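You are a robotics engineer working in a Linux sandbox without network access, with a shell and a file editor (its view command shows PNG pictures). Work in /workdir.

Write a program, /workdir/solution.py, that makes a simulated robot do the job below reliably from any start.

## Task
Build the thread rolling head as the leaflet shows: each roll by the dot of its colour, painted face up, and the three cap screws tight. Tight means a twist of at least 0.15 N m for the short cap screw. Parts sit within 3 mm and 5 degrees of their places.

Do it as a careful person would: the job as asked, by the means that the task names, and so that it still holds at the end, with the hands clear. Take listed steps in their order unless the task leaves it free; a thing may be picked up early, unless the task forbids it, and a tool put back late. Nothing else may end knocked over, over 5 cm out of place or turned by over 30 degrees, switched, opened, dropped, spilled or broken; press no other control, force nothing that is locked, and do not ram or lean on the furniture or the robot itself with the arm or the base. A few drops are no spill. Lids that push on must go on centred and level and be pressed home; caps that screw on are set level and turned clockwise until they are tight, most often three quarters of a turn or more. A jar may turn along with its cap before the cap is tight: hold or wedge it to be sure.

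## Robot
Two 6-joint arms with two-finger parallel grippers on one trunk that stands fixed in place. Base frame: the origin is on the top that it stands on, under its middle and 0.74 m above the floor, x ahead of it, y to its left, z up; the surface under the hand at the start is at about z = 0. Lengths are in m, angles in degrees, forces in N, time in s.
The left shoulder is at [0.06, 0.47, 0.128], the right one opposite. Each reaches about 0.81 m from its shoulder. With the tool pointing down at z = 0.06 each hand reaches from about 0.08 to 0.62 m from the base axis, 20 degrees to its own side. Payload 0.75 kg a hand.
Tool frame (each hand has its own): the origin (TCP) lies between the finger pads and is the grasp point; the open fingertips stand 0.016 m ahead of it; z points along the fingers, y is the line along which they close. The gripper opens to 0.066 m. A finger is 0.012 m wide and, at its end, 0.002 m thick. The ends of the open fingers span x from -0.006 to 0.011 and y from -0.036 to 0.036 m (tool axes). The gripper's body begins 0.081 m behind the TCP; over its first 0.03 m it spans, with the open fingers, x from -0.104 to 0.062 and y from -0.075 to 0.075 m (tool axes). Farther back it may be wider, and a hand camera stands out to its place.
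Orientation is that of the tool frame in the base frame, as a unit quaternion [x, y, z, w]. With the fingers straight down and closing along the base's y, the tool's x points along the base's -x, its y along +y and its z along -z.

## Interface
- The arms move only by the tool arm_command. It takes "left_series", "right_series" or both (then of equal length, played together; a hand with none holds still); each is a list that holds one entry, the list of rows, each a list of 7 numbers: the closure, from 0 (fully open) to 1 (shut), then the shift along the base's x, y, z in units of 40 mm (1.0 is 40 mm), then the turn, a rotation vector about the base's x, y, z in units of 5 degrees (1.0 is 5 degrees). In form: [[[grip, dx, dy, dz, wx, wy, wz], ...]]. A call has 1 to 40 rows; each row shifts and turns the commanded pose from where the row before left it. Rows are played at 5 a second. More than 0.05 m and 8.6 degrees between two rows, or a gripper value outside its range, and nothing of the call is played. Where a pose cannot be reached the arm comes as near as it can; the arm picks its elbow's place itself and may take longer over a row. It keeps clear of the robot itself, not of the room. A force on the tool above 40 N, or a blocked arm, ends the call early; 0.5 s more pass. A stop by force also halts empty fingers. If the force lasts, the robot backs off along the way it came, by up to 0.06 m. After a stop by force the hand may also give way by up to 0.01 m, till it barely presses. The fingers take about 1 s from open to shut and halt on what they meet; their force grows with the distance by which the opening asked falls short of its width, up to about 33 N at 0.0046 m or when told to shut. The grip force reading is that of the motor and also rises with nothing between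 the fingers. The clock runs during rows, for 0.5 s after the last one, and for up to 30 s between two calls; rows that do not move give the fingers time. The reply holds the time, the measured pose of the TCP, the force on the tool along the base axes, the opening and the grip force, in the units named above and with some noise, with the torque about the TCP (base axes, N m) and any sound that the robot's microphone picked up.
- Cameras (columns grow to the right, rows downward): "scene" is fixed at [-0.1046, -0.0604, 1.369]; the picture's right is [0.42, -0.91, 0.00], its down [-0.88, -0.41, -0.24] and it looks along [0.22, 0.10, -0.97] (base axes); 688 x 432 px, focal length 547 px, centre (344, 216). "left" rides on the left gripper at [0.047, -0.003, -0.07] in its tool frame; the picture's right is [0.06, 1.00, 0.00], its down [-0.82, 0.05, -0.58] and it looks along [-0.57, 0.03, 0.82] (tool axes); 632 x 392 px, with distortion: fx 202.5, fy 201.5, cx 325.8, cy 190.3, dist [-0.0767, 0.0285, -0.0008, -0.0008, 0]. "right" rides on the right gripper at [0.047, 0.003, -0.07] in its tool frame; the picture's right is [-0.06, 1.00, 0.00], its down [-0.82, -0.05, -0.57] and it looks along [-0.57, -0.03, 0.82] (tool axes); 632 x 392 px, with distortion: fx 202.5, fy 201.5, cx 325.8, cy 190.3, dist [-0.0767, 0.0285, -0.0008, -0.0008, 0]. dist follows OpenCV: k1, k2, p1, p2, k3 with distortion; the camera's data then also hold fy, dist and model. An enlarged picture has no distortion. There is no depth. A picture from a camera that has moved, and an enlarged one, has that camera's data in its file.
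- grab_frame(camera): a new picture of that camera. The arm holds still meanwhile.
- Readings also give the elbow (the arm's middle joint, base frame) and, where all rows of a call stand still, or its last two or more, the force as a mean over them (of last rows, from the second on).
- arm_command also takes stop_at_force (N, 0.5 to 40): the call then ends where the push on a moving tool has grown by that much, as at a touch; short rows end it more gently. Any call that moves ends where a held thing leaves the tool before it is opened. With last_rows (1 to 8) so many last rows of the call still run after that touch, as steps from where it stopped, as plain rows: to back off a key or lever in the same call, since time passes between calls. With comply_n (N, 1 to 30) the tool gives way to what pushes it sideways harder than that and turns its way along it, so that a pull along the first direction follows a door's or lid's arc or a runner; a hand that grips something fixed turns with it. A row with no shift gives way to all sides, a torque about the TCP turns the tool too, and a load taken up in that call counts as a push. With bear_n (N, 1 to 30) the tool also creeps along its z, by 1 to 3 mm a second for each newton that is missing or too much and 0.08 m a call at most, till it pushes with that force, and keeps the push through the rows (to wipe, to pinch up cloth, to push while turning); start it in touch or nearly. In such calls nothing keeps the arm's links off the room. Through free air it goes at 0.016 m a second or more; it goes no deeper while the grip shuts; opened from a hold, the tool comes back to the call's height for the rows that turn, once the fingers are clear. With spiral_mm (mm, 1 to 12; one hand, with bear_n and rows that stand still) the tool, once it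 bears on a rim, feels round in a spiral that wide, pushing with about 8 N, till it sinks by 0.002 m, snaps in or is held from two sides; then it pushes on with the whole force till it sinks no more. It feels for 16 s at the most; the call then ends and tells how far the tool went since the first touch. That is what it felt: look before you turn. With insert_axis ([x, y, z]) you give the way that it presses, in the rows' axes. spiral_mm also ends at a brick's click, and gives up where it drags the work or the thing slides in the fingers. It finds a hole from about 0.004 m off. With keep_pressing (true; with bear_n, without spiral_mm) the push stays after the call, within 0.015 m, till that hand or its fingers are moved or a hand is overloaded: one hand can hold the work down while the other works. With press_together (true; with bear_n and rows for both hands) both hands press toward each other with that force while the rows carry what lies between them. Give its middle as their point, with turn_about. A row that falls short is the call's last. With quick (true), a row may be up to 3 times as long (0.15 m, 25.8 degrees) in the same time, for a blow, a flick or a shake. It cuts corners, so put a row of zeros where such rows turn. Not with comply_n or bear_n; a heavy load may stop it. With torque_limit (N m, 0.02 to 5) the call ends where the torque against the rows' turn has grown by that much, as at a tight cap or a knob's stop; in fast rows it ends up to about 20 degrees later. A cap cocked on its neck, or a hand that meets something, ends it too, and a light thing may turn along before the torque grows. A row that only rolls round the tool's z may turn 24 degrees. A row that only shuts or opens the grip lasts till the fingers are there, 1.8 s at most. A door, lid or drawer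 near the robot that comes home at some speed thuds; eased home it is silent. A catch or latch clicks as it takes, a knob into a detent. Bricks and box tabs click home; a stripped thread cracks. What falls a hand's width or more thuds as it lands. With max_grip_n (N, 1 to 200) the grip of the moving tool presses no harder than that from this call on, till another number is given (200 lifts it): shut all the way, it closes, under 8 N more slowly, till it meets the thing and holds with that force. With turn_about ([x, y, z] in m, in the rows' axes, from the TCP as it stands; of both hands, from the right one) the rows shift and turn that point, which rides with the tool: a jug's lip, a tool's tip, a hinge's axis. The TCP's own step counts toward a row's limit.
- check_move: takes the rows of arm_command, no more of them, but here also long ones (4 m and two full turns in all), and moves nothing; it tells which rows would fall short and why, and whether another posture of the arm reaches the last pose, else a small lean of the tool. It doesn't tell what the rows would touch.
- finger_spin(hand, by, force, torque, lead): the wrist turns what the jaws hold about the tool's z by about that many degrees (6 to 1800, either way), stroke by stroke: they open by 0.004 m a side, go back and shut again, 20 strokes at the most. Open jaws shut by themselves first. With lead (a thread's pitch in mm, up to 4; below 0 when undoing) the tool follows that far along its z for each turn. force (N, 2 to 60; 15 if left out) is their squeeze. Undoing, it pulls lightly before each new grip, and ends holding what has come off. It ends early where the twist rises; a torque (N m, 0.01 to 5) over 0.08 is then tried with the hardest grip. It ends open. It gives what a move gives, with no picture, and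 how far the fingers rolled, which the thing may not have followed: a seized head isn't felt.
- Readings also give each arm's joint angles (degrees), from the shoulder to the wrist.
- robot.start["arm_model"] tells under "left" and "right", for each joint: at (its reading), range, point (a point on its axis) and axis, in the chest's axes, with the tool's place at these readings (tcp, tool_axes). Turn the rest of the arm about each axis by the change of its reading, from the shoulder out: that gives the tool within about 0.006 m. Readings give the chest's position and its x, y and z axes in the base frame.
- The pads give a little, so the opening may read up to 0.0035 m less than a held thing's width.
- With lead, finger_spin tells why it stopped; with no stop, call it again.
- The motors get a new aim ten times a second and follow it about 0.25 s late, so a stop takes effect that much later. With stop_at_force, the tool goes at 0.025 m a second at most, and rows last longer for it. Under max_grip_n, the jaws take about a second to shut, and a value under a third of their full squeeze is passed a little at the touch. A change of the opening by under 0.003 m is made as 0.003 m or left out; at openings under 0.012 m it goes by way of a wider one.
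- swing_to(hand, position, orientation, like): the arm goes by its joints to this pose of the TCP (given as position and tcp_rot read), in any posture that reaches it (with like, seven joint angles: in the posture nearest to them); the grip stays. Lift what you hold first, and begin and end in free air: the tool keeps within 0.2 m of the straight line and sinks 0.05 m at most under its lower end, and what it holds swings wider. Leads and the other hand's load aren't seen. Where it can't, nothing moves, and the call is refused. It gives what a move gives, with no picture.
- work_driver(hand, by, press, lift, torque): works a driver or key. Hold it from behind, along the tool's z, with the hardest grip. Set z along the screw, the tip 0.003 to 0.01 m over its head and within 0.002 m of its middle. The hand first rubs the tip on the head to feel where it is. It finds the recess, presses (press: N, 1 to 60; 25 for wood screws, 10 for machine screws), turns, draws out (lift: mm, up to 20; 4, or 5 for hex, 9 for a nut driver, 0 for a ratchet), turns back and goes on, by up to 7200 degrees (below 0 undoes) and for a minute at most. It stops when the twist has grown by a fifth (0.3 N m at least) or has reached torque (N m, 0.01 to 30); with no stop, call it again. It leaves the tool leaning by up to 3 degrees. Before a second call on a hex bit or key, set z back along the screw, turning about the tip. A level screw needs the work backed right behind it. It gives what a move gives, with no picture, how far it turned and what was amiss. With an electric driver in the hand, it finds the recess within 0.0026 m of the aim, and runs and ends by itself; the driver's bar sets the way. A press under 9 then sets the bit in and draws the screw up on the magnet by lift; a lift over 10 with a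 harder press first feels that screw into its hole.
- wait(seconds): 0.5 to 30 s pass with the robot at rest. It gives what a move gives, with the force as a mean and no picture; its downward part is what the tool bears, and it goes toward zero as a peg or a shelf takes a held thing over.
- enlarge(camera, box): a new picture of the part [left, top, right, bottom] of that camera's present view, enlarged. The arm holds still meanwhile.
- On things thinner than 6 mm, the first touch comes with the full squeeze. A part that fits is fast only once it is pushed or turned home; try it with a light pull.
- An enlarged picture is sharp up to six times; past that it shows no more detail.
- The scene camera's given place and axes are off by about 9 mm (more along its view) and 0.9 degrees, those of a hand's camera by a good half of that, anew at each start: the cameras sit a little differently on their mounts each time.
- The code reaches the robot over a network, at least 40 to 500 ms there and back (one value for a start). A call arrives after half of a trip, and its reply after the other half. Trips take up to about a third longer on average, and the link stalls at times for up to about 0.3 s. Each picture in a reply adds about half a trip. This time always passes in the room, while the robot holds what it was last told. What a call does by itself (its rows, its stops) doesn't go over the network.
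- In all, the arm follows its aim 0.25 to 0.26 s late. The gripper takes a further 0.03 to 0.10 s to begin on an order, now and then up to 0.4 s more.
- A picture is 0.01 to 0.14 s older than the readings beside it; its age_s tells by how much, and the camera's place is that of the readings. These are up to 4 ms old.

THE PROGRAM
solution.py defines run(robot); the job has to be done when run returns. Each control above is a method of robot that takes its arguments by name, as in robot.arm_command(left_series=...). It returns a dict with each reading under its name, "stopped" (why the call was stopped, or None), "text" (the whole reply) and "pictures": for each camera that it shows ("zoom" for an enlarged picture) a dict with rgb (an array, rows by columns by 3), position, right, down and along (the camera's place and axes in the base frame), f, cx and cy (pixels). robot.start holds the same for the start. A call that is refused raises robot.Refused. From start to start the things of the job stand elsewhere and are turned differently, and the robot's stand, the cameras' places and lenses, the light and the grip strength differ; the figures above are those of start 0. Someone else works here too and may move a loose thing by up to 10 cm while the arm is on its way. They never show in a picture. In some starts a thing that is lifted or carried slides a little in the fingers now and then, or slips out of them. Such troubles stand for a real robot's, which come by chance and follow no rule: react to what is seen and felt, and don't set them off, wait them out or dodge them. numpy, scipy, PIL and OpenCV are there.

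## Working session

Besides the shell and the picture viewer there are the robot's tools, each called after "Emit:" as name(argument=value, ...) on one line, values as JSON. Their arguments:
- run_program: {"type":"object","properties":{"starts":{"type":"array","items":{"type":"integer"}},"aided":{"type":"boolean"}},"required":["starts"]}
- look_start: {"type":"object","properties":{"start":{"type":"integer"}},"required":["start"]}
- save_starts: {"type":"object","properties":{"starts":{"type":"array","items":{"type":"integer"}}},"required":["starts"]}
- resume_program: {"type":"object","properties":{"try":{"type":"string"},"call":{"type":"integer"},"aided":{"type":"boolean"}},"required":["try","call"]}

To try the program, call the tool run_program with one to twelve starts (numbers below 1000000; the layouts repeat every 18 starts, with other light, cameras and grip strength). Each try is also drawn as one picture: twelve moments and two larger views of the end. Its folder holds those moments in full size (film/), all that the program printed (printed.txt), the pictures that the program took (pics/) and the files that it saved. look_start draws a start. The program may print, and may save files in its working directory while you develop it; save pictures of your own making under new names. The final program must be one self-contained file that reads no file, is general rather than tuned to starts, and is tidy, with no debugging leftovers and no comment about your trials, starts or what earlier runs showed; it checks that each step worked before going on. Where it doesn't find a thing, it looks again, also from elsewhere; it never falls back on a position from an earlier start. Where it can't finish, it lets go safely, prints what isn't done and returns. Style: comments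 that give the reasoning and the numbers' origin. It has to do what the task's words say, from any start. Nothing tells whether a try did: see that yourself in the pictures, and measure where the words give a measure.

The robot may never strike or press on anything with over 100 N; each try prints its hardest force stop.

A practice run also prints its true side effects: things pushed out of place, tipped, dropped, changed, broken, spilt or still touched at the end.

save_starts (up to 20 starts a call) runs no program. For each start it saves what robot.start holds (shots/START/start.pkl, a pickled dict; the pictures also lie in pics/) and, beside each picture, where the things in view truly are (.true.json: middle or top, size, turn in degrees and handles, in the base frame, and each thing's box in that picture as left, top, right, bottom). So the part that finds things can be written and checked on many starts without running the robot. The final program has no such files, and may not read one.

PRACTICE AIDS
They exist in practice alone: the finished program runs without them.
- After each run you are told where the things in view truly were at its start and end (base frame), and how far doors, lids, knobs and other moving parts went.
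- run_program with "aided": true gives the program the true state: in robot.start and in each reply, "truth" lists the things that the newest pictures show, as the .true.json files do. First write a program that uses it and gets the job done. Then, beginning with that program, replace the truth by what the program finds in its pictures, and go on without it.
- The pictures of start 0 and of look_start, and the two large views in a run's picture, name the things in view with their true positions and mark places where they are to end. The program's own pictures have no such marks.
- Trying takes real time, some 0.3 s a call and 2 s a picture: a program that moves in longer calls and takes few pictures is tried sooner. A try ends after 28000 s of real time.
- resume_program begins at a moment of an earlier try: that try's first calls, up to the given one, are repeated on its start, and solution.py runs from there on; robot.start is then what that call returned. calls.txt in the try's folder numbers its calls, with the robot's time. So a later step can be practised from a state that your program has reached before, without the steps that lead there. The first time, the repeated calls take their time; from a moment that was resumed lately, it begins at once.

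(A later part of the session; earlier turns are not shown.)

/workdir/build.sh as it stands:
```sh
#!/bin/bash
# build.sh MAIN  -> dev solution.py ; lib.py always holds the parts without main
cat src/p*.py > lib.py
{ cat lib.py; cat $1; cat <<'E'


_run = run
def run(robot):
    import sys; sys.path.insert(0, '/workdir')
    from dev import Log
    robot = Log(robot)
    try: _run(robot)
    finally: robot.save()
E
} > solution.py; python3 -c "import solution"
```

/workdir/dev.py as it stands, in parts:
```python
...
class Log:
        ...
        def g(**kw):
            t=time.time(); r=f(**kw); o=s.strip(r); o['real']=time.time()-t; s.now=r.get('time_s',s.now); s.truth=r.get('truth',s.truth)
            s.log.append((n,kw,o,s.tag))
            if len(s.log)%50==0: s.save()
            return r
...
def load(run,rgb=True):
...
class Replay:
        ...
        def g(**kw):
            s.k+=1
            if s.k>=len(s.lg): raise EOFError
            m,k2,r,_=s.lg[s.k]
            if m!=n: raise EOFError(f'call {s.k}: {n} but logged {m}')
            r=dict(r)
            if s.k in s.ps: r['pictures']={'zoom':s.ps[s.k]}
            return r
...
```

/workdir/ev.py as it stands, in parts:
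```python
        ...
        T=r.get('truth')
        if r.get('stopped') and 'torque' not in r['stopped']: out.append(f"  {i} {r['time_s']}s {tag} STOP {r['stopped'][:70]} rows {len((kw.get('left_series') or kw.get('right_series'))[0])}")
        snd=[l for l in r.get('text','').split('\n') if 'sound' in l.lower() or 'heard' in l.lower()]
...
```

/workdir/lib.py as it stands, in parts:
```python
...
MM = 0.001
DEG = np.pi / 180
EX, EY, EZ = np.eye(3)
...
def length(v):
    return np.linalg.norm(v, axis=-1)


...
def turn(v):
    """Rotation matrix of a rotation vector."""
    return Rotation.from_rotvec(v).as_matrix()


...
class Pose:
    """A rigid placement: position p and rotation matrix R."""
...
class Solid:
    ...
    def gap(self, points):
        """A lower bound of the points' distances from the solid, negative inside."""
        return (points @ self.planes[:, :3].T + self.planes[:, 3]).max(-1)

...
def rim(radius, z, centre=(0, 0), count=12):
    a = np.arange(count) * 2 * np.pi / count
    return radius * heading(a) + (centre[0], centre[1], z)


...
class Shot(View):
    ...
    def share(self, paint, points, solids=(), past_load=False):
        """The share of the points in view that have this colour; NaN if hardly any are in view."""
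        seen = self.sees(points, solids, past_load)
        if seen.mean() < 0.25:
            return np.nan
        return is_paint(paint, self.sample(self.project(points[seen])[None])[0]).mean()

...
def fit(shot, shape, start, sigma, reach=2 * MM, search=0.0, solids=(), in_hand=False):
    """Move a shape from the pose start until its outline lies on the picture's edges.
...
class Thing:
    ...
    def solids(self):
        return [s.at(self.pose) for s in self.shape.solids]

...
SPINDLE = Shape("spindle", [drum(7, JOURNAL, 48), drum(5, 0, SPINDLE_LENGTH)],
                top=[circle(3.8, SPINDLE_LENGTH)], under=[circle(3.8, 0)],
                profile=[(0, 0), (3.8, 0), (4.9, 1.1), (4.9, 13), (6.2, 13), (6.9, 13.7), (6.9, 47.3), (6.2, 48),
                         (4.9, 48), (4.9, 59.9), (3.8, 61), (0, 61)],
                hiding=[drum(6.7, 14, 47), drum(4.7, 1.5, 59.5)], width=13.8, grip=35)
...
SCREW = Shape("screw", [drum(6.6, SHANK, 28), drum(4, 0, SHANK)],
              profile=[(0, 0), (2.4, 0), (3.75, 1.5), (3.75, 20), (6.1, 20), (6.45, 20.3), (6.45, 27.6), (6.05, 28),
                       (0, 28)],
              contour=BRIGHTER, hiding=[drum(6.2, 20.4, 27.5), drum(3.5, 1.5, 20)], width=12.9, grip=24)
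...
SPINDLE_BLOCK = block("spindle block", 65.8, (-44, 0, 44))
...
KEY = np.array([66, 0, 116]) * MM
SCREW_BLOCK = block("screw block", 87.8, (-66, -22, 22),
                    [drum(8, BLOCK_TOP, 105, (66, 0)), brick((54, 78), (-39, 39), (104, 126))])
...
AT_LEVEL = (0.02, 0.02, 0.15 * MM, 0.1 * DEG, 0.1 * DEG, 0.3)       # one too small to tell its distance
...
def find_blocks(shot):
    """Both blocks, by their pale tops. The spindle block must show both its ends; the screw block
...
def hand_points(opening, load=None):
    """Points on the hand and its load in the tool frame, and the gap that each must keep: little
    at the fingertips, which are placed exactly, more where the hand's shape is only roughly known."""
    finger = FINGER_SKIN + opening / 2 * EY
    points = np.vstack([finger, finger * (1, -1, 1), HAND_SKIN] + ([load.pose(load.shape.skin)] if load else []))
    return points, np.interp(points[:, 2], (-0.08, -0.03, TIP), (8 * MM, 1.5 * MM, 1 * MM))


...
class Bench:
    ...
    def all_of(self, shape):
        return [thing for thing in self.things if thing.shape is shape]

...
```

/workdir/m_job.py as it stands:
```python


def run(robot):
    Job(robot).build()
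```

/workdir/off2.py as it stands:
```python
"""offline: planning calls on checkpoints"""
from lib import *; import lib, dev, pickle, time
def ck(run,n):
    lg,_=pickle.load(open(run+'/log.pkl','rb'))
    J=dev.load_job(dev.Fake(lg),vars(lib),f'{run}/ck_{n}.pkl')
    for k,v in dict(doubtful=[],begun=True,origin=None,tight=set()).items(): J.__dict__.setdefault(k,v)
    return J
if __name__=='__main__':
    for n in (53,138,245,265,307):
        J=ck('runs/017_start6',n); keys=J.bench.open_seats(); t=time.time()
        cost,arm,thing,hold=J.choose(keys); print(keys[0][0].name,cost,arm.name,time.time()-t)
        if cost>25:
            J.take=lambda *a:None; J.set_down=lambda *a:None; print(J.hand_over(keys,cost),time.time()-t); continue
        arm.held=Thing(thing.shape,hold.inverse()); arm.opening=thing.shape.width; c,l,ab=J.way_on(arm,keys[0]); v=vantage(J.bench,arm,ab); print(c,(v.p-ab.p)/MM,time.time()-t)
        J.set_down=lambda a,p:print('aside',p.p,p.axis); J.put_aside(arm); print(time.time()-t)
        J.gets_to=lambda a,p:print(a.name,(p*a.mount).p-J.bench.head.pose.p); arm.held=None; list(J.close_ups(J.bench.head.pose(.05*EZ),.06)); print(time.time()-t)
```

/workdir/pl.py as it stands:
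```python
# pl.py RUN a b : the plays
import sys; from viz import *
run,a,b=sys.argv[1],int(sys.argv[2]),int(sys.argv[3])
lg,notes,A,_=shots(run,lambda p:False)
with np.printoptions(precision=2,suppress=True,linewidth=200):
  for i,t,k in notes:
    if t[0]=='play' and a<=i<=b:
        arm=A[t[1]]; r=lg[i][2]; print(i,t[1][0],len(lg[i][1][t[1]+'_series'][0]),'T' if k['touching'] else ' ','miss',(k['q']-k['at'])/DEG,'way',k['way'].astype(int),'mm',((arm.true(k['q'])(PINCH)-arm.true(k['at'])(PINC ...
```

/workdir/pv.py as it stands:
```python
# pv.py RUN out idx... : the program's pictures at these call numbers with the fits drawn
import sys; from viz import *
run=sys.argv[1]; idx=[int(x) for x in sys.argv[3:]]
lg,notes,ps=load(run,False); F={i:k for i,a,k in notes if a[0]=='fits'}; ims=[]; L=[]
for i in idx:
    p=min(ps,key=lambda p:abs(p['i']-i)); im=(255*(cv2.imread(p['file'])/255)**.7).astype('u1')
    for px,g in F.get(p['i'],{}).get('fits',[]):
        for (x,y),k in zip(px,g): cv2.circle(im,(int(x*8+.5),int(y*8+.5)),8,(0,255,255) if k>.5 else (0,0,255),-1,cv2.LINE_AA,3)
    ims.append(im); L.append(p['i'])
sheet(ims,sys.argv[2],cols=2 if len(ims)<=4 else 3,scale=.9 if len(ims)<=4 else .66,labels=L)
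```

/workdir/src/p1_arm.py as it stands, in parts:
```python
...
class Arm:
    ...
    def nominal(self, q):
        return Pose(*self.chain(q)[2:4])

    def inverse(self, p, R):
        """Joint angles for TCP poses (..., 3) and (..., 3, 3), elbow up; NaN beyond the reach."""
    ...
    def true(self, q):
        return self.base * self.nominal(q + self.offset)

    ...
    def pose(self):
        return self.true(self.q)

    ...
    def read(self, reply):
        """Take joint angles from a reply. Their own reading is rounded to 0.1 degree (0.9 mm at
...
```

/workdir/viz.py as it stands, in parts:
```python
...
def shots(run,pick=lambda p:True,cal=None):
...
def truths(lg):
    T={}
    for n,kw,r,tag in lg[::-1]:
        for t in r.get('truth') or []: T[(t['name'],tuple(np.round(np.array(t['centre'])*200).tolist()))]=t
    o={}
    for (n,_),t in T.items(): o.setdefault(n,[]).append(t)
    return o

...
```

View /workdir/v/a.png

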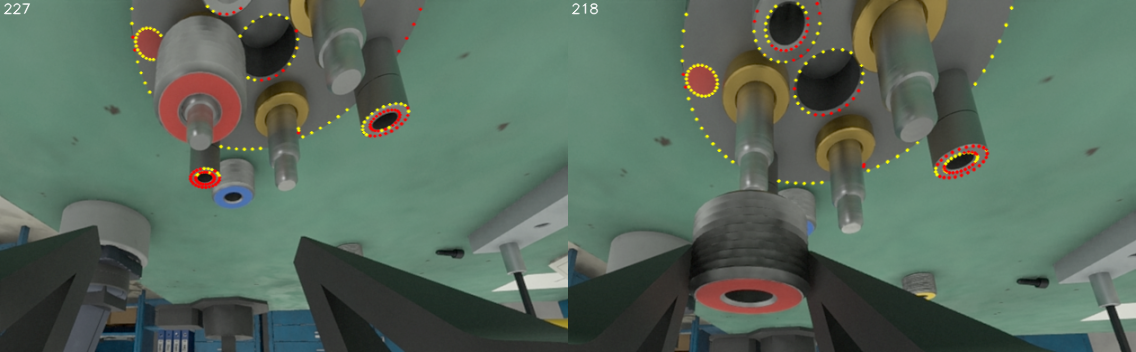

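```bash
cd /workdir && ./build.sh m_job.py && cat > fs.py <<'E'
import sys; from viz import *
for run in sys.argv[1:]:
    lg,notes,A,S=shots(run,lambda p:p['tag']=='survey' and p['i']<400)
    T=truths(lg); out=[]
    for s in S:
        if not s.p['truth']: continue
        for hold in find_blocks(s):
            shape=SPINDLE if hold.shape is SPINDLE_BLOCK else SCREW
            for hole in hold.shape.holes:
                t=fit(s,shape,hold.pose*hole,(1*MM,1*MM)+AT_LEVEL[2:],2.5*MM,solids=hold.solids)
                real=any(('cap screw' in x['name'] if shape is SCREW else 'spindle' in x['name'] and 'block' not in x['name']) and length(np.array(x['centre'])-t.centre)<.012 for x in s.p['truth'])
                top=t.pose(rim(shape.width*(.4 if shape is SCREW else .22),shape.height))
                if real or t.support>.3: out.append(f"{shape.name[:2]}{'+' if real else '-'}{t.support:.2f}/{t.seen:.2f}/{s.share('black' if shape is SCREW else 'grey',top):.1f}")
    print(run[5:],' '.join(sorted(out)[:40]))
E
python3 fs.py runs/023_start{27,18,21,24} 2>&1 | cut -c1-900
```

```text
023_start27 sc-0.31/0.57/0.0 sc-0.31/0.57/0.0 sc-0.31/0.57/0.0 sc-0.31/0.57/0.0 sc-0.31/0.57/0.0 sc-0.31/0.57/0.0 sc-0.32/0.55/0.0 sc-0.33/0.57/0.0 sc-0.34/0.55/0.0 sc-0.34/0.55/0.0 sc-0.34/0.55/0.0 sp+0.62/0.17/nan sp+0.81/0.64/1.0 sp+0.83/0.53/1.0 sp+0.83/0.60/1.0 sp+0.83/0.63/1.0 sp+0.83/0.64/1.0 sp+0.84/0.62/1.0 sp+0.85/0.62/1.0 sp+0.85/0.63/1.0 sp+0.86/0.64/1.0 sp+0.87/0.63/1.0 sp+0.90/0.61/1.0 sp-0.30/0.61/0.2 sp-0.34/0.45/0.4 sp-0.34/0.49/0.3
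023_start18 sc+0.87/0.57/0.0 sc+0.87/0.57/0.3 sc+0.87/0.57/0.3 sc+0.87/0.57/0.3 sc+0.87/0.57/0.3 sc+0.87/0.57/0.4 sc+0.87/0.57/0.5 sc+0.90/0.57/0.3 sc+0.90/0.57/0.3 sc+0.90/0.57/0.4 sc+0.92/0.57/0.3 sc+0.92/0.57/0.3 sc+0.92/0.57/0.3 sc+0.95/0.57/0.4 sc+0.97/0.57/0.3 sc+0.97/0.57/0.3 sc+1.00/0.46/0.2 sc+1.00/0.49/0.2 sc+1.00/0.51/0.2 sc+1.00/0.53/0.0 sc+1.00/0.53/0.2 sc+1.00/0.54/0.2 sc+1.00/0.56/0.2 sc+1.00/0.56/0.2 sc+1.00/0.57/0.3 sc+1.00/0.57/0.4 sc+1.00/0.61/0.0 sc+1.00/0.61/0.2 sc+1.00/0.61/0.2 sc+1.00/0.61/0.2 sc+1.00/0.61/0.2 sc+1.00/0.61/0.2 sc+1.00/0.62/0.0 sc+1.00/0.62/0.1 sc+1.00/0.62/0.2 sc+1.00/0.62/0.2 sc+1.00/0.62/0.2 sc+1.00/0.62/0.2 sc+1.00/0.64/0.0 sc+1.00/0.64/0.0
023_start21 sc+0.87/0.57/0.6 sc+0.90/0.57/0.6 sc+1.00/0.62/0.0 sc+1.00/0.62/0.1 sc-0.31/0.51/0.2 sc-0.31/0.57/0.0 sp+0.71/0.63/1.0 sp+0.72/0.62/1.0 sp+0.75/0.62/1.0 sp+0.77/0.61/1.0 sp+0.80/0.57/1.0 sp+0.85/0.60/1.0 sp-0.32/0.63/0.3 sp-0.55/0.09/nan
023_start24 sc+1.00/0.65/0.0 sp+0.73/0.63/1.0 sp+0.75/0.64/1.0 sp+0.76/0.60/1.0 sp+0.77/0.60/1.0 sp+0.78/0.60/1.0 sp+0.83/0.59/1.0
```

```bash
cd /workdir && cat > fs.py <<'E'
import sys; from viz import *
for run in sys.argv[1:]:
    lg,notes,A,S=shots(run,lambda p:p['tag']=='survey' and p['i']<400)
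    out={}; H={}
    for s in S:
        for h in find_blocks(s):
            if h.shape not in H or H[h.shape].quality<h.quality: H[h.shape]=h
    for s in S:
        if not s.p['truth']: continue
        for hold in H.values():
            shape=SPINDLE if hold.shape is SPINDLE_BLOCK else SCREW
            for hole in hold.shape.holes:
                t=fit(s,shape,hold.pose*hole,(1*MM,1*MM)+AT_LEVEL[2:],2.5*MM,solids=hold.solids)
                real=any(('cap screw' in x['name'] if shape is SCREW else 'spindle' in x['name'] and 'block' not in x['name']) and length(np.array(x['centre'])-t.centre)<.012 for x in s.p['truth'])
                side=t.pose(np.outer(np.linspace(*((21,26) if shape is SCREW else (22,46)),8),EZ)*MM)
                if t.seen>.25 and (real or t.support>.4): out.setdefault(shape.name[:2]+'-+'[real],[]).append((round(t.support,2),round(t.seen,2),round(s.share('black' if shape is SCREW else 'mat',side),1),len(t.proof),int(t.scale),s.p['i']))
    for k,v in out.items(): print(run[5:],k,len(v),[tuple(map(float,x)) for x in (sorted(v)[:4] if '+' in k else sorted(v)[-6:])])
E
python3 fs.py runs/023_start{27,18,21,24,25} 2>&1 | cut -c1-400
```

```text
Traceback (most recent call last):
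  File "/workdir/fs.py", line 16, in <module>
    if t.seen>.25 and (real or t.support>.4): out.setdefault(shape.name[:2]+'-+'[real],[]).append((round(t.support,2),round(t.seen,2),round(s.share('black' if shape is SCREW else 'mat',side),1),len(t.proof),int(t.scale),s.p['i']))
                                                                                                                                                                                                                   ^^^^^^^
AttributeError: 'Thing' object has no attribute 'scale'. Did you mean: 'shape'?
```

```bash
cd /workdir && sed -i 's/int(t.scale)/int(s.scale(t.centre))/' fs.py && python3 fs.py runs/023_start{27,18,21,24,25} 2>&1 | cut -c1-400
```

```text
023_start27 sp+ 11 [(0.79, 0.64, 0.0, 67.0, 1257.0, 14.0), (0.81, 0.63, 0.0, 66.0, 1296.0, 14.0), (0.83, 0.53, 0.5, 52.0, 920.0, 6.0), (0.83, 0.6, 0.0, 58.0, 1219.0, 3.0)]
023_start27 sc- 8 [(0.58, 0.31, 0.0, 11.0, 780.0, 327.0), (0.59, 0.34, 0.0, 13.0, 784.0, 264.0), (0.6, 0.31, 0.0, 12.0, 785.0, 378.0), (0.67, 0.29, 0.0, 12.0, 780.0, 264.0), (0.69, 0.26, nan, 11.0, 781.0, 378.0), (0.75, 0.25, nan, 12.0, 777.0, 327.0)]
023_start18 sc+ 94 [(0.79, 0.58, 1.0, 31.0, 1168.0, 162.0), (0.79, 0.58, 1.0, 31.0, 1169.0, 185.0), (0.82, 0.57, 1.0, 32.0, 1179.0, 300.0), (0.82, 0.57, 1.0, 32.0, 1183.0, 139.0)]
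023_start18 sp+ 8 [(0.68, 0.32, 0.4, 26.0, 888.0, 6.0), (0.83, 0.6, 0.4, 58.0, 1110.0, 3.0), (0.83, 0.64, 0.5, 69.0, 997.0, 14.0), (0.85, 0.62, 0.0, 62.0, 1045.0, 3.0)]
023_start21 sp+ 13 [(0.39, 0.63, 0.6, 34.0, 1162.0, 14.0), (0.5, 0.63, 0.0, 46.0, 1107.0, 14.0), (0.53, 0.37, 0.5, 27.0, 908.0, 17.0), (0.55, 0.63, 0.0, 49.0, 1133.0, 14.0)]
023_start21 sc+ 5 [(0.22, 0.62, 1.0, 7.0, 1086.0, 240.0), (0.9, 0.57, 1.0, 35.0, 1083.0, 3.0), (0.9, 0.57, 1.0, 35.0, 1109.0, 229.0), (0.91, 0.49, 1.0, 30.0, 881.0, 232.0)]
023_start24 sp+ 14 [(0.63, 0.64, 0.0, 40.0, 1030.0, 7.0), (0.67, 0.63, 0.0, 42.0, 1017.0, 7.0), (0.73, 0.63, 0.0, 46.0, 1020.0, 6.0), (0.75, 0.59, 0.1, 52.0, 871.0, 10.0)]
023_start24 sc+ 5 [(0.73, 0.33, 0.9, 16.0, 1326.0, 3.0), (0.82, 0.57, 1.0, 31.0, 975.0, 6.0), (1.0, 0.61, 0.9, 37.0, 828.0, 20.0), (1.0, 0.65, 1.0, 35.0, 959.0, 17.0)]
023_start25 sp+ 21 [(0.72, 0.61, 0.0, 47.0, 1297.0, 56.0), (0.72, 0.61, 0.5, 56.0, 890.0, 17.0), (0.76, 0.61, 0.0, 50.0, 1350.0, 56.0), (0.78, 0.63, 0.0, 63.0, 896.0, 17.0)]
023_start25 sc- 7 [(0.44, 0.34, nan, 7.0, 1334.0, 177.0), (0.44, 0.34, 1.0, 7.0, 1330.0, 178.0), (0.47, 0.32, nan, 7.0, 1334.0, 349.0), (0.5, 0.35, 0.4, 9.0, 957.0, 16.0), (0.67, 0.27, nan, 8.0, 1351.0, 263.0), (0.67, 0.27, nan, 8.0, 1346.0, 264.0)]
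```

```bash
cd /workdir && python3 - <<'E'
import pickle,numpy as np,glob
for run in sorted(glob.glob('runs/023_*')):
    lg,notes=pickle.load(open(run+'/log.pkl','rb')); o=None; out=[]
    for i,(n,kw,r,tag) in enumerate(lg):
        for t in r.get('truth') or []:
            if 'key' in t['name']:
                c=(np.array(t['centre']),t['yaw'],t['tilt'])
                if o is None or abs(c[1]-o[1])>=2 or np.linalg.norm(c[0]-o[0])>.002: out.append((i,tag,t['centre'],t['yaw'],t['tilt'])); o=c
    print(run,out)
E
python3 ev.py runs/023_start21
```

```text
runs/023_start18 [(0, None, [0.454, -0.186, 0.065], 19.0, 0)]
runs/023_start19 [(0, None, [0.313, -0.203, 0.065], 4.0, 0)]
runs/023_start20 [(0, None, [0.373, -0.1, 0.065], 1.0, 0)]
runs/023_start21 [(0, None, [0.435, -0.118, 0.065], -1.0, 0), (360, 'screw', [0.435, -0.118, 0.065], -13.0, 1)]
runs/023_start22 [(0, None, [0.365, -0.212, 0.065], -3.0, 0)]
runs/023_start23 [(0, None, [0.32, -0.246, 0.065], 0.0, 0)]
runs/023_start24 [(0, None, [0.37, -0.196, 0.065], 0.0, 0)]
runs/023_start25 [(0, None, [0.32, -0.246, 0.065], 0.0, 0)]
runs/023_start26 [(0, None, [0.37, -0.196, 0.065], 0.0, 0)]
runs/023_start27 [(0, None, [0.423, -0.161, 0.065], 1.0, 0)]
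runs/023_start28 [(0, None, [0.37, -0.196, 0.065], 0.0, 0)]
runs/023_start29 [(0, None, [0.37, -0.196, 0.065], 0.0, 0)]
runs/023_start21
  61 draw rolling head body [0.156 0.161 0.035] -> [0.175 0.164 0.035] yaw -110.0->-109.0 tilt 0 (last seen 60)
  62 draw rolling head body [0.175 0.164 0.035] -> [0.182 0.165 0.035] yaw -109.0->-109.0 tilt 0 (last seen 61)
  64 draw rolling head body [0.182 0.165 0.035] -> [0.19  0.167 0.035] yaw -109.0->-109.0 tilt 0 (last seen 63)
  374 screw new place of short cap screw [0.368 0.102 0.005] tilt 81
```

```bash
cd /workdir && grep -n "^\[3[3-8][0-9] " runs/023_start21/say.txt | cut -c1-200 | tail -42; python3 pl.py runs/023_start21 352 374 | cut -c1-170
```

```text
189:[330 547s]   lower to 14.0 [-0.9 -0.2 14.2] [0.3 0.6 1.4] 12.0
190:[331 549s]   lower to 6.0 [ 0.4 -0.   8.2] [-2.9  6.3 12.8] 12.0
191:[332 551s]   lower to 5.0 [ 0.3 -0.3  7.9] [-4.   7.2 13.8] 12.0
192:[336 557s]   head 1.0 0.43 [ 0.3 -0.3  0.2] [ 0.  -0.  -0.2]
193:[336 557s]   play plate 0 0.79 0.48 [-0.1  0.1 -0.1] [-0.  -0.  -0.3]
194:[336 557s]   seated screw 1 0.87 0.63 [ 0.5 -0.4  8.4] [0.4 0.6 0. ]
195:[336 557s] fetch screw left 11.45 [348.9  96.9   6.1] lean 21.0
196:[338 559s]   look screw [90 94 90 94] [1.1 2.  0.3] 1.59
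197:[340 563s]     trim -0.02 [ 1.2 -1.4 -0.1]
198:[342 567s]     down [0.1 0.3 0. ] [-50.1  19.2 108.   -5.7  32.   16.1]
199:[343 569s]   shut 12.4 23.0 [ 0.5 -0.3  0.7]
200:[344 571s] deliver screw 0 6.56 lean 60.2
201:[346 575s]   load 0.89 0.78 grip [ 0.3 -0.1 -0.4] foot [ 0.4  0.2 -0.3] [-0.   0.3 -0.6]
202:[347 575s]   head 1.0 0.24 [-0.6  0.2 -0.2] [ 0. -0.  0.]
203:[347 575s]   play plate 0 0.0 0.0 [-0.1  0.1  0. ] [ 0.   0.  -0.3]
204:[350 579s]   play plate 0 0.91 0.43 [-0.2  0.2 -0.2] [-0.2  0.  -0.6]
205:[351 581s]     trim 0.35 [-0.7  0.5  0.1]
206:[352 584s]   lower to 14.0 [-0.2  0.8 13.6] [-0.8  1.6  0.5] 12.4
207:[353 586s]   lower to 6.0 [ 0.1 -0.3  9.6] [ 2.6 -2.   7.7] 12.4
208:[354 588s]   lower to 5.0 [ 0.1 -0.4  9.6] [ 3.2 -1.6 11.9] 12.4
209:[358 592s]   head 0.99 0.41 [-0.1 -0.  -0.1] [ 0. -0. -0.]
210:[358 592s]   play plate 0 0.91 0.65 [-0.2  0.1 -0.1] [-0.1 -0.  -0.4]
211:[358 592s]   seated screw 0 0.8 0.64 [-0.4 -0.   8.1] [-0.1  0.1  0. ]
212:[358 592s] hand over screw right 24.39 [ 398.9 -181.     6.1] [360.   86.2   4. ] [0.  1.  0.2]
213:[361 605s]   look screw [ 84 100  82 100] [ 0.9  0.2 -1.1] 0.97
214:[363 609s]     trim -0.3 [ 0.4  0.8 -1. ]
215:[365 613s]     down [ 0.9 -0.2  0.2] [ 55.2  21.9 114.3 -63.5  37.3 -66.9]
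216:[366 614s]   shut 12.4 22.6 [ 0.8 -0.3  0.4]
217:[370 628s]   load 0.83 0.84 grip [ 0.9 -0.1  0.4] foot [ 1.  -0.4  0.3] [-0.  -0.5  0.8]
218:[372 633s]   lower to -2.0 [ 0.8  0.6 -1. ] [ 0.2 -0.5  4.4] 12.4
219:[374 636s] fetch screw left 11.43 [360.9 100.6   6.1] lean 28.5
220:[377 647s]   look screw [90 93 90 93] [-1.  -0.7 -0.2] 2.15
221:[379 651s]     trim 1.43 [ 0.1 -2.4 -0.4]
222:[380 652s]     trim 0.02 [ 1.  -1.2 -0.4]
223:[382 656s]     down [ 0.3  0.4 -2.1] [-41.9  21.5 107.3 -32.1  34.9  70.3]
224:[383 657s]   shut 12.0 23.4 [0.8 0.3 1.7]
225:[384 660s] deliver screw 2 5.13 lean 52.44
226:[386 664s]   load 0.94 0.72 grip [ 0.3  0.  -0. ] foot [ 0.1 -0.2 -0.2] [ 0.  -0.7  0.5]
227:[387 664s]   head 0.98 0.26 [ 0.1  0.  -0.1] [0. 0. 0.]
228:[387 664s]   play plate 0 0.91 0.21 [-0.   0.1 -0.2] [-0.1 -0.  -0.6]
352 l 9 T miss [-0.    0.37 -0.13 -0.15  0.47  0.09] way [ 0  1  1  1 -1  1] mm [-0.5  0.4 -0.4] z 94.5 [-0.8, 1.6, 0.5] 0.0124
353 l 7 T miss [ 0.15 -0.03 -0.32 -0.5   0.71 -0.21] way [ 1  1  1  0 -1  1] mm [ 0.3 -0.3  3.6] z 90.5 [2.6, -2.0, 7.7] 0.0124
354 l 7 T miss [ 0.41 -0.06 -0.13 -1.01  0.79 -0.1 ] way [-1  1  1  1 -1  0] mm [ 0.5 -0.2  4.5] z 90.5 [3.2, -1.6, 11.9] 0.0124
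355 l 3   miss [-0.44  0.11  0.27  0.83 -0.87  0.11] way [0 0 0 0 0 0] mm [-1.3 -0.1 -5. ] z 85.5 [-1.0, 0.2, 1.3] 0.0193
356 l 8 T miss [-0.04  0.23 -0.04 -0.11  0.06  0.22] way [ 0 -1 -1 -1  1 -1] mm [-0.4 -0.3 -0.9] z 109.6 [-0.3, -0.6, -2.6] 0.0193
357 l 1   miss [ 0.02  0.4  -0.4  -0.2   0.3  -0.09] way [ 0 -1 -1 -1  1 -1] mm [ 0.6 -0.8 -0.3] z 124.7 [-0.3, -0.6, -3.1] 0.0659
359 l 14   miss [ 0.25 -0.11 -0.13 -0.04  0.01  0.37] way [ 1 -1  1  1 -1  1] mm [0.  0.8 1.1] z 258.1 [1.3, 0.3, 2.9] 0.0659
360 r 31   miss [ 0.01 -0.    0.11 -0.59 -0.34  0.61] way [ 1  1  1 -1 -1  1] mm [0.8 0.7 0.3] z 73.0 [1.0, 0.4, 1.1] 0.0659
362 r 3   miss [ 0.04  0.13  0.25 -0.22 -0.47  0.2 ] way [0 0 0 0 0 0] mm [-0.6  0.6 -2.1] z 70.9 [0.7, -0.9, 1.0] 0.0235
363 r 9   miss [-0.01  0.18 -0.01 -0.34 -0.25  0.13] way [ 1  1  1 -1 -1  1] mm [ 0.4  0.8 -1. ] z 23.7 [0.1, 0.1, 2.0] 0.0235
364 r 7   miss [ 0.05  0.    0.03 -0.56 -0.12  0.48] way [ 0  1  1 -1 -1  1] mm [0.5 0.9 0.5] z 13.2 [0.1, 0.2, 2.0] 0.0235
365 r 7   miss [ 0.04  0.06 -0.03 -0.34  0.02  0.32] way [ 0  1 -1 -1  0  1] mm [0.4 0.4 0.2] z 6.9 [-1.0, -3.1, 0.9] 0.0233
366 r 3   miss [ 0.02  0.03 -0.05 -0.02  0.02  0.08] way [0 0 0 0 0 0] mm [0.1 0.3 0. ] z 6.9 [-1.7, -2.0, 1.6] 0.0124
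367 r 9 T miss [-0.06 -0.02  0.28 -0.16 -0.2   0.33] way [ 0 -1 -1  1  1 -1] mm [-0.5 -1.  -1.1] z 35.8 [0.8, -0.2, -2.4] 0.0124
369 r 13   miss [ 0.07 -0.59  1.16  0.12 -0.74 -0.3 ] way [ 1  1  1  1 -1 -1] mm [-1.2 -1.7 -0.1] z 37.8 [-0.5, 1.5, 2.3] 0.0124
371 r 8   miss [ 0.01  0.14 -0.28 -0.32  0.14  0.55] way [-1  1  1  1 -1 -1] mm [ 0.5  0.2 -0.3] z 13.4 [0.2, 0.2, 1.7] 0.0124
372 r 7 T miss [ 0.01 -0.09  0.09  0.07 -0.41  0.14] way [ 0  1  1  1 -1 -1] mm [1.  0.6 1.1] z 6.8 [0.2, -0.5, 4.4] 0.0124
373 r 3   miss [-0.18 -0.01  0.07  0.2  -0.17 -0.3 ] way [0 0 0 0 0 0] mm [ 1.9 -0.7  0.1] z 6.9 [-1.4, -3.2, 5.0] 0.0193
374 r 9 T miss [-0.03  0.05  0.03  0.09 -0.23 -0.37] way [ 0 -1 -1 -1  1  1] mm [ 0.7  0.1 -0.4] z 41.5 [0.9, 1.6, -2.6] 0.0193
```

```bash
cd /workdir && cat > kk.py <<'E'
from off2 import *
import dev
run='runs/023_start21'; J=ck(run,358); lg,notes=pickle.load(open(run+'/log.pkl','rb'))
B=J.bench.all_of(SCREW_BLOCK)[0]; print(B.pose.p/MM,B.pose.yaw/DEG,B.pose(KEY)/MM,[t for t in lg[358][2]['truth'] if 'key' in t['name'] or 'screw block' in t['name']])
arm=J.right
np.set_printoptions(precision=1,suppress=True)
def rep(q,op):
    T=arm.true(q); pts,res=hand_points(op); g=np.min([s.gap(T(pts)) for s in B.solids[1:]],0); k=g.argmin()
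    return T.p/MM,round(g[k]/MM,1),pts[k]/MM
rows=np.array(lg[360][1]['right_series'][0]); arm.read(lg[359][2]); P=arm.nominal(arm.q)
for r in rows:
    P=Pose(P.p+r[1:4]*.04,turn(r[4:]*5*DEG)@P.R); q=arm.inverse(P.p,P.R); x=rep(q,.066)
    if x[1]<45: print(*x,q/DEG)
for i in (360,362,363,365):
    arm.read(lg[i][2]); print(i,*rep(arm.q,arm.opening),arm.pose.inverse()(B.pose(KEY+np.outer([-.03,0,.03],EY)))/MM)
print(arm.pose.R)
E
python3 kk.py; ls runs/023_start21/film | head -20
```

```text
[427.11541233 -53.66308443   0.55869076] -91.4658242428257 [ 425.32623571 -119.63341363  116.56177051] [{'name': 'screw block', 'centre': [0.436, -0.052, 0.028], 'size': [0.176, 0.044, 0.055], 'yaw': -91.0, 'tilt': 0, 'foot_top_z': [0.0, 0.055]}]
[ 398.8 -178.6  159.7] 20.2 [ -2.  -35.5  16. ] [ 55.2   6.  105.2 -44.9  51.4 -94.1]
[ 398.7 -178.5  139.7] 6.4 [ -7.5 -40.9   3.2] [ 55.2   7.5 107.3 -46.9  48.8 -90.9]
[ 398.7 -178.4  119.7] 0.5 [-13.  -46.2  -9.5] [ 55.2   9.3 109.2 -49.1  46.3 -87.4]
[ 398.7 -178.4   99.7] -3.4 [  2.7 -50.6 -19.7] [ 55.3  11.2 110.8 -51.6  44.  -83.8]
[ 398.6 -178.3   79.7] -8.4 [ 18.4 -55.9 -32.4] [ 55.3  13.3 112.2 -54.3  41.8 -79.9]
360 [ 399.  -180.3   81.2] -6.8 [ 13.6 -55.9 -32.5] [[ 15.7 -61.1 -32.5]
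 [ 38.9 -62.7 -13.5]
 [ 62.  -64.3   5.5]]
362 [ 398.4 -179.7   79.1] 8.2 [ 11.9 -39.8 -52. ] [[ 17.7 -60.7 -33.4]
 [ 40.9 -62.1 -14.4]
 [ 64.1 -63.5   4.5]]
363 [ 399.4 -180.    31.8] 7.9 [ 24.7 -39.8 -68.1] [[ 47.3 -60.6 -70.9]
 [ 70.3 -62.4 -51.8]
 [ 93.3 -64.1 -32.6]]
365 [ 399.8 -180.8   14.9] 14.0 [ 24. -75. -79.] [[ 57.9 -60.9 -84.4]
 [ 80.8 -62.9 -65.2]
 [103.7 -64.9 -45.9]]
[[ 0.8 -0.1  0.6]
 [-0.1 -1.  -0.1]
 [ 0.6  0.  -0.8]]
00_0s.png
01_41s.png
02_97s.png
03_138s.png
04_221s.png
05_309s.png
06_478s.png
07_660s.png
08_811s.png
09_949s.png
10_1171s.png
11_1330s.png
```

```bash
cd /workdir && grep -n -B12 -A10 "CAUGHT" runs/023_start29/say.txt | cut -c1-170 | head -70; grep -c CAUGHT runs/023_*/say.txt | tr '\n' ' '; grep -h "seated plate" runs/023_*/say.txt | cut -c1-120
```

```text
229-[399 694s]     down [ 0.2  0.5 -0.9] [-74.5  46.   65.9  30.9  84.1  59.2]
230-[400 695s]   shut 11.9 27.9 [-0.1 -0.3  1.3]
231-[401 698s] deliver screw 1 4.98 lean 44.98
232-[403 701s]   slid? 0.78 0.8 [-0.  -0.  -0.2]
233-[403 701s]   load 0.78 0.73 grip [ 0.6 -0.2  0.2] foot [ 0.2 -0.1  0.5] [-0.  -1.2  0.6]
234-[404 701s]   head 0.98 0.26 [0.3 0.1 0.1] [-0.  -0.  -0.1]
235-[404 701s]   play plate 0 0.81 0.75 [0.6 0.5 0. ] [0.1 0.  2.1]
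236-[407 706s]   play plate 0 0.76 0.65 [0.9 0.6 0. ] [-0.   0.   2.4]
237-[408 708s]     trim 0.31 [-0.4  0.4 -1. ]
238-[409 710s]   lower to 14.0 [-0.5 -0.2 15.8] [0.4 0.8 2. ] 11.9
239-[410 713s]   lower to 6.0 [-0.6 -3.8 12.1] [0.  1.  9.5] 11.9
240-[411 715s]   lower to 5.0 [-0.8 -4.4 12. ] [0.6 0.  8.5] 11.9
241:[411 715s] CAUGHT screw
242-[414 720s]   load 0.84 0.73 grip [ 0.6  0.  -0.8] foot [ 0.4 -0.3 -0.6] [ 0.  -0.7 -1.1]
243-[415 720s]   head 0.98 0.24 [ 0.1  0.5 -0.2] [ 0.1 -0.1  0.1]
244-[415 720s]   play plate 0 0.82 0.61 [ 0.6  0.4 -0.1] [-0.1  0.2  2.2]
245-[418 724s]   play plate 0 0.81 0.64 [1.2 1.  0.1] [-0.   0.   2.2]
246-[419 727s]     trim -0.1 [ 0.   0.4 -0.7]
247-[420 729s]   lower to 14.0 [ 0.2 -0.6 13.5] [ 0.2 -0.6  1.4] 11.9
248-[421 731s]   lower to 6.0 [-0.7 -4.5 12.1] [-0.7 -0.7  9.9] 11.9
249-[422 733s]   lower to 5.0 [-0.7 -4.6 12.1] [ 0.3 -1.  12. ] 11.8
250:[422 733s] CAUGHT screw
251-[425 739s]   load 0.88 0.73 grip [ 0.2  0.1 -0.8] foot [ 0.3 -0.  -0.9] [ 0.   0.3 -0.4]
252-[426 739s]   head 0.98 0.29 [ 0.1  0.5 -0.2] [ 0.1 -0.1  0.1]
253-[426 739s]   play plate 0 0.81 0.61 [ 0.6  0.3 -0.1] [-0.2  0.2  1.9]
254-[429 743s]   play plate 0 0.76 0.63 [1.5 1.2 0.3] [ 0.  -0.   2.1]
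255-[430 746s]     trim 0.05 [-0.2  0.7 -0.2]
256-[431 748s]   lower to 14.0 [ 0.5 -0.6 14.3] [-0.2  0.1  0.6] 11.8
257-[432 750s]   lower to 6.0 [-0.4 -4.7 12.6] [ 0.4 -1.3 10.9] 11.8
258-[433 752s]   lower to 5.0 [-0.6 -4.9 12.1] [-0.1  0.6 12. ] 11.8
259:[433 752s] CAUGHT screw
260-[436 758s]   load 0.8 0.75 grip [-0.3  0.1 -0.1] foot [ 0.1  0.  -0.5] [ 0.   1.4 -0.1]
261-[437 758s]   head 0.98 0.28 [ 0.1 -0.8 -0.2] [ 0.  -0.1 -0.2]
262-[437 758s]   play plate 0 0.78 0.62 [0.5 0.4 0.1] [-0.1  0.1  2.1]
263-[440 762s]   play plate 0 0.81 0.63 [0.9 0.8 0.5] [0.  0.  2.4]
264-[441 764s]     trim 0.11 [-0.4  1.1  0.8]
265-[442 767s]   lower to 14.0 [-0.3  0.8 13.4] [0.1 0.1 1.2] 11.8
266-[443 769s]   lower to 6.0 [ 0.3 -1.6  8.6] [0.2 3.7 9.6] 11.8
267-[444 771s]   lower to 5.0 [ 0.3 -1.7  8.6] [-0.2  3.3  8.5] 11.8
268-[448 776s]   play plate 0 0.89 0.6 [0.5 0.4 0.5] [ 0.  -0.1  1.8]
269-[448 776s]   seated screw 1 0.84 0.66 [-0.3  0.   8.2] [-0.4 -0.7 -0. ]
runs/023_start18/say.txt:0 runs/023_start19/say.txt:0 runs/023_start20/say.txt:0 runs/023_start21/say.txt:0 runs/023_start22/say.txt:0 runs/023_start23/say.txt:0 runs/023_start24/say.txt:0 runs/023_start25/say.txt:0 runs/023_start26/say.txt:0 runs/023_start27/say.txt:0 runs/023_start28/say.txt:0 runs/023_start29/say.txt:3 [329 634s]   seated plate 0 0.77 0.75 [-1.   0.8  0.4] [-0.2  0.4  0.1]
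[290 597s]   seated plate 0 0.71 0.81 [-0.4  0.   0.1] [ 0.1  0.3 -0. ]
[314 520s]   seated plate 0 0.79 0.78 [0.2 0.2 0.2] [-0.   0.3 -0.4]
[306 507s]   seated plate 0 0.84 0.78 [-0.3  0.2  0.3] [-0.4 -0.4  0.1]
[314 612s]   seated plate 0 0.81 0.79 [0.4 0.6 0.7] [-0.1 -0.   0.3]
[282 527s]   seated plate 0 0.77 0.78 [ 0.4 -0.1  0.7] [ 0.2  0.2 -0.4]
[294 519s]   seated plate 0 0.73 0.81 [ 0.3 -0.3  0. ] [-0.3 -0.1  0.1]
[350 699s]   seated plate 0 0.65 0.86 [-0.1 -0.1  0.7] [-0.4 -0.1  0.6]
[284 483s]   seated plate 0 0.75 0.8 [ 0.   0.4 -0.2] [ 0.4 -0.2  0. ]
[331 562s]   seated plate 0 0.69 0.83 [-0.1  0.8  0.3] [-0.3 -0.1  5. ]
```

```bash
cd /workdir && python3 pl.py runs/023_start29 407 412 | cut -c1-170; python3 pl.py runs/023_start29 441 445 | cut -c1-170; python3 pv.py runs/023_start29 v/a.png 404 407 418 448; python3 - <<'E'
import pickle
lg,notes=pickle.load(open('/workdir/runs/023_start29/log.pkl','rb'))
for i in (400,407,409,410,411,412,421,432,443,448):
    print(i,[(t['name'][:9],t['centre'],t['yaw'],t['tilt']) for t in lg[i][2]['truth'] if 'plate' in t['name'] or 'body' in t['name'] or ('cap screw' in t['name'] and t['centre'][2]>.05)])
E
```

```text
408 l 7   miss [-0.04  0.03  0.1   0.11 -0.14 -0.08] way [ 0  1  1 -1 -1  1] mm [-0.   0.4 -1. ] z 106.1 [-1.3, 1.1, 0.0] 0.0119
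409 l 8 T miss [ 0.03 -0.21 -0.21  0.4   0.25 -0.59] way [ 0  1  1 -1 -1  1] mm [ 0.2 -0.   1.8] z 96.9 [0.4, 0.8, 2.0] 0.0119
410 l 8 T miss [-0.06 -0.33 -0.56 -0.5   0.52 -0.27] way [ 1  1  1 -1 -1  1] mm [-0.4 -3.4  6.1] z 93.2 [0.0, 1.0, 9.5] 0.0119
411 l 7 T miss [-0.09 -0.47 -0.64 -0.37  0.41 -0.34] way [ 0  1  1  0 -1  1] mm [ 0.1 -3.8  7. ] z 93.1 [0.6, 0.0, 8.5] 0.0119
412 l 13 T miss [-0.06 -0.07 -0.3   0.17  0.06 -0.31] way [ 0 -1 -1  1  1 -1] mm [ 0.4 -1.   1.9] z 138.1 [1.4, -1.1, -2.9] 0.0119
441 l 7   miss [-0.01 -0.31  0.08  0.34  0.08 -0.47] way [-1  1  1 -1 -1  1] mm [-0.4  1.   0.8] z 106.5 [0.3, 0.1, 2.1] 0.0118
442 l 9 T miss [ 0.08 -0.07  0.26 -0.26 -0.05  0.28] way [ 0  1  1 -1 -1  1] mm [-0.2  0.8 -0.6] z 93.1 [0.1, 0.1, 1.2] 0.0118
443 l 7 T miss [ 0.1  -0.12 -0.23 -0.33  0.25 -0.26] way [ 1  1  1 -1 -1  1] mm [ 0.5 -1.5  2.6] z 88.4 [0.2, 3.7, 9.6] 0.0118
444 l 6 T miss [ 0.19 -0.36 -0.07 -0.6   0.17  0.34] way [0 1 1 0 0 1] mm [ 0.9 -1.3  3.7] z 88.4 [-0.2, 3.3, 8.5] 0.0118
445 l 3   miss [-0.05  0.33  0.27  0.43 -0.18  0.02] way [0 0 0 0 0 0] mm [-0.6  2.1 -4.2] z 84.2 [-0.3, 0.7, 1.3] 0.0188
400 [('rolling h', [0.188, 0.118, 0.035], -41.0, 0), ('front pla', [0.191, 0.11, 0.08], -159.0, 0), ('short cap', [0.203, 0.075, 0.079], 20.0, 0), ('short cap', [0.218, 0.152, 0.079], -37.0, 0)]
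407 [('rolling h', [0.188, 0.118, 0.035], -41.0, 0), ('front pla', [0.191, 0.11, 0.08], -159.0, 0), ('short cap', [0.203, 0.075, 0.079], 20.0, 0), ('short cap', [0.218, 0.152, 0.079], -37.0, 0), ('short cap', [0.143, 0.122, 0.105], 80.0, 2)]
409 [('rolling h', [0.188, 0.118, 0.035], -41.0, 0), ('front pla', [0.191, 0.11, 0.08], -159.0, 0), ('short cap', [0.203, 0.075, 0.079], 20.0, 0), ('short cap', [0.218, 0.152, 0.079], -37.0, 0), ('short cap', [0.143, 0.123, 0.087], 80.0, 2)]
410 [('rolling h', [0.188, 0.118, 0.035], -41.0, 0), ('front pla', [0.191, 0.11, 0.08], -159.0, 0), ('short cap', [0.203, 0.075, 0.079], 20.0, 0), ('short cap', [0.218, 0.152, 0.079], -37.0, 0), ('short cap', [0.143, 0.122, 0.083], 80.0, 3)]
411 [('rolling h', [0.188, 0.118, 0.035], -41.0, 0), ('front pla', [0.191, 0.11, 0.08], -159.0, 0), ('short cap', [0.203, 0.075, 0.079], 20.0, 0), ('short cap', [0.218, 0.152, 0.079], -37.0, 0), ('short cap', [0.143, 0.122, 0.083], 81.0, 3)]
412 [('rolling h', [0.188, 0.118, 0.035], -41.0, 0), ('front pla', [0.191, 0.11, 0.08], -159.0, 0), ('short cap', [0.203, 0.075, 0.079], 20.0, 0), ('short cap', [0.218, 0.152, 0.079], -37.0, 0), ('short cap', [0.144, 0.121, 0.128], 81.0, 3)]
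421 [('rolling h', [0.188, 0.118, 0.035], -41.0, 0), ('front pla', [0.191, 0.11, 0.08], -159.0, 0), ('short cap', [0.203, 0.075, 0.079], 20.0, 0), ('short cap', [0.218, 0.152, 0.079], -37.0, 0), ('short cap', [0.143, 0.121, 0.083], 81.0, 6)]
432 [('rolling h', [0.188, 0.118, 0.035], -41.0, 0), ('front pla', [0.191, 0.11, 0.08], -159.0, 0), ('short cap', [0.203, 0.075, 0.079], 20.0, 0), ('short cap', [0.218, 0.152, 0.079], -37.0, 0), ('short cap', [0.143, 0.121, 0.083], 82.0, 7)]
443 [('rolling h', [0.188, 0.118, 0.035], -41.0, 0), ('front pla', [0.191, 0.109, 0.08], -159.0, 0), ('short cap', [0.203, 0.075, 0.079], 20.0, 0), ('short cap', [0.218, 0.152, 0.079], -37.0, 0), ('short cap', [0.144, 0.124, 0.079], 83.0, 6)]
448 [('rolling h', [0.188, 0.118, 0.035], -41.0, 0), ('front pla', [0.191, 0.11, 0.08], -159.0, 0), ('short cap', [0.203, 0.075, 0.079], 20.0, 0), ('short cap', [0.218, 0.152, 0.079], -37.0, 0), ('short cap', [0.144, 0.126, 0.079], 85.0, 0)]
```

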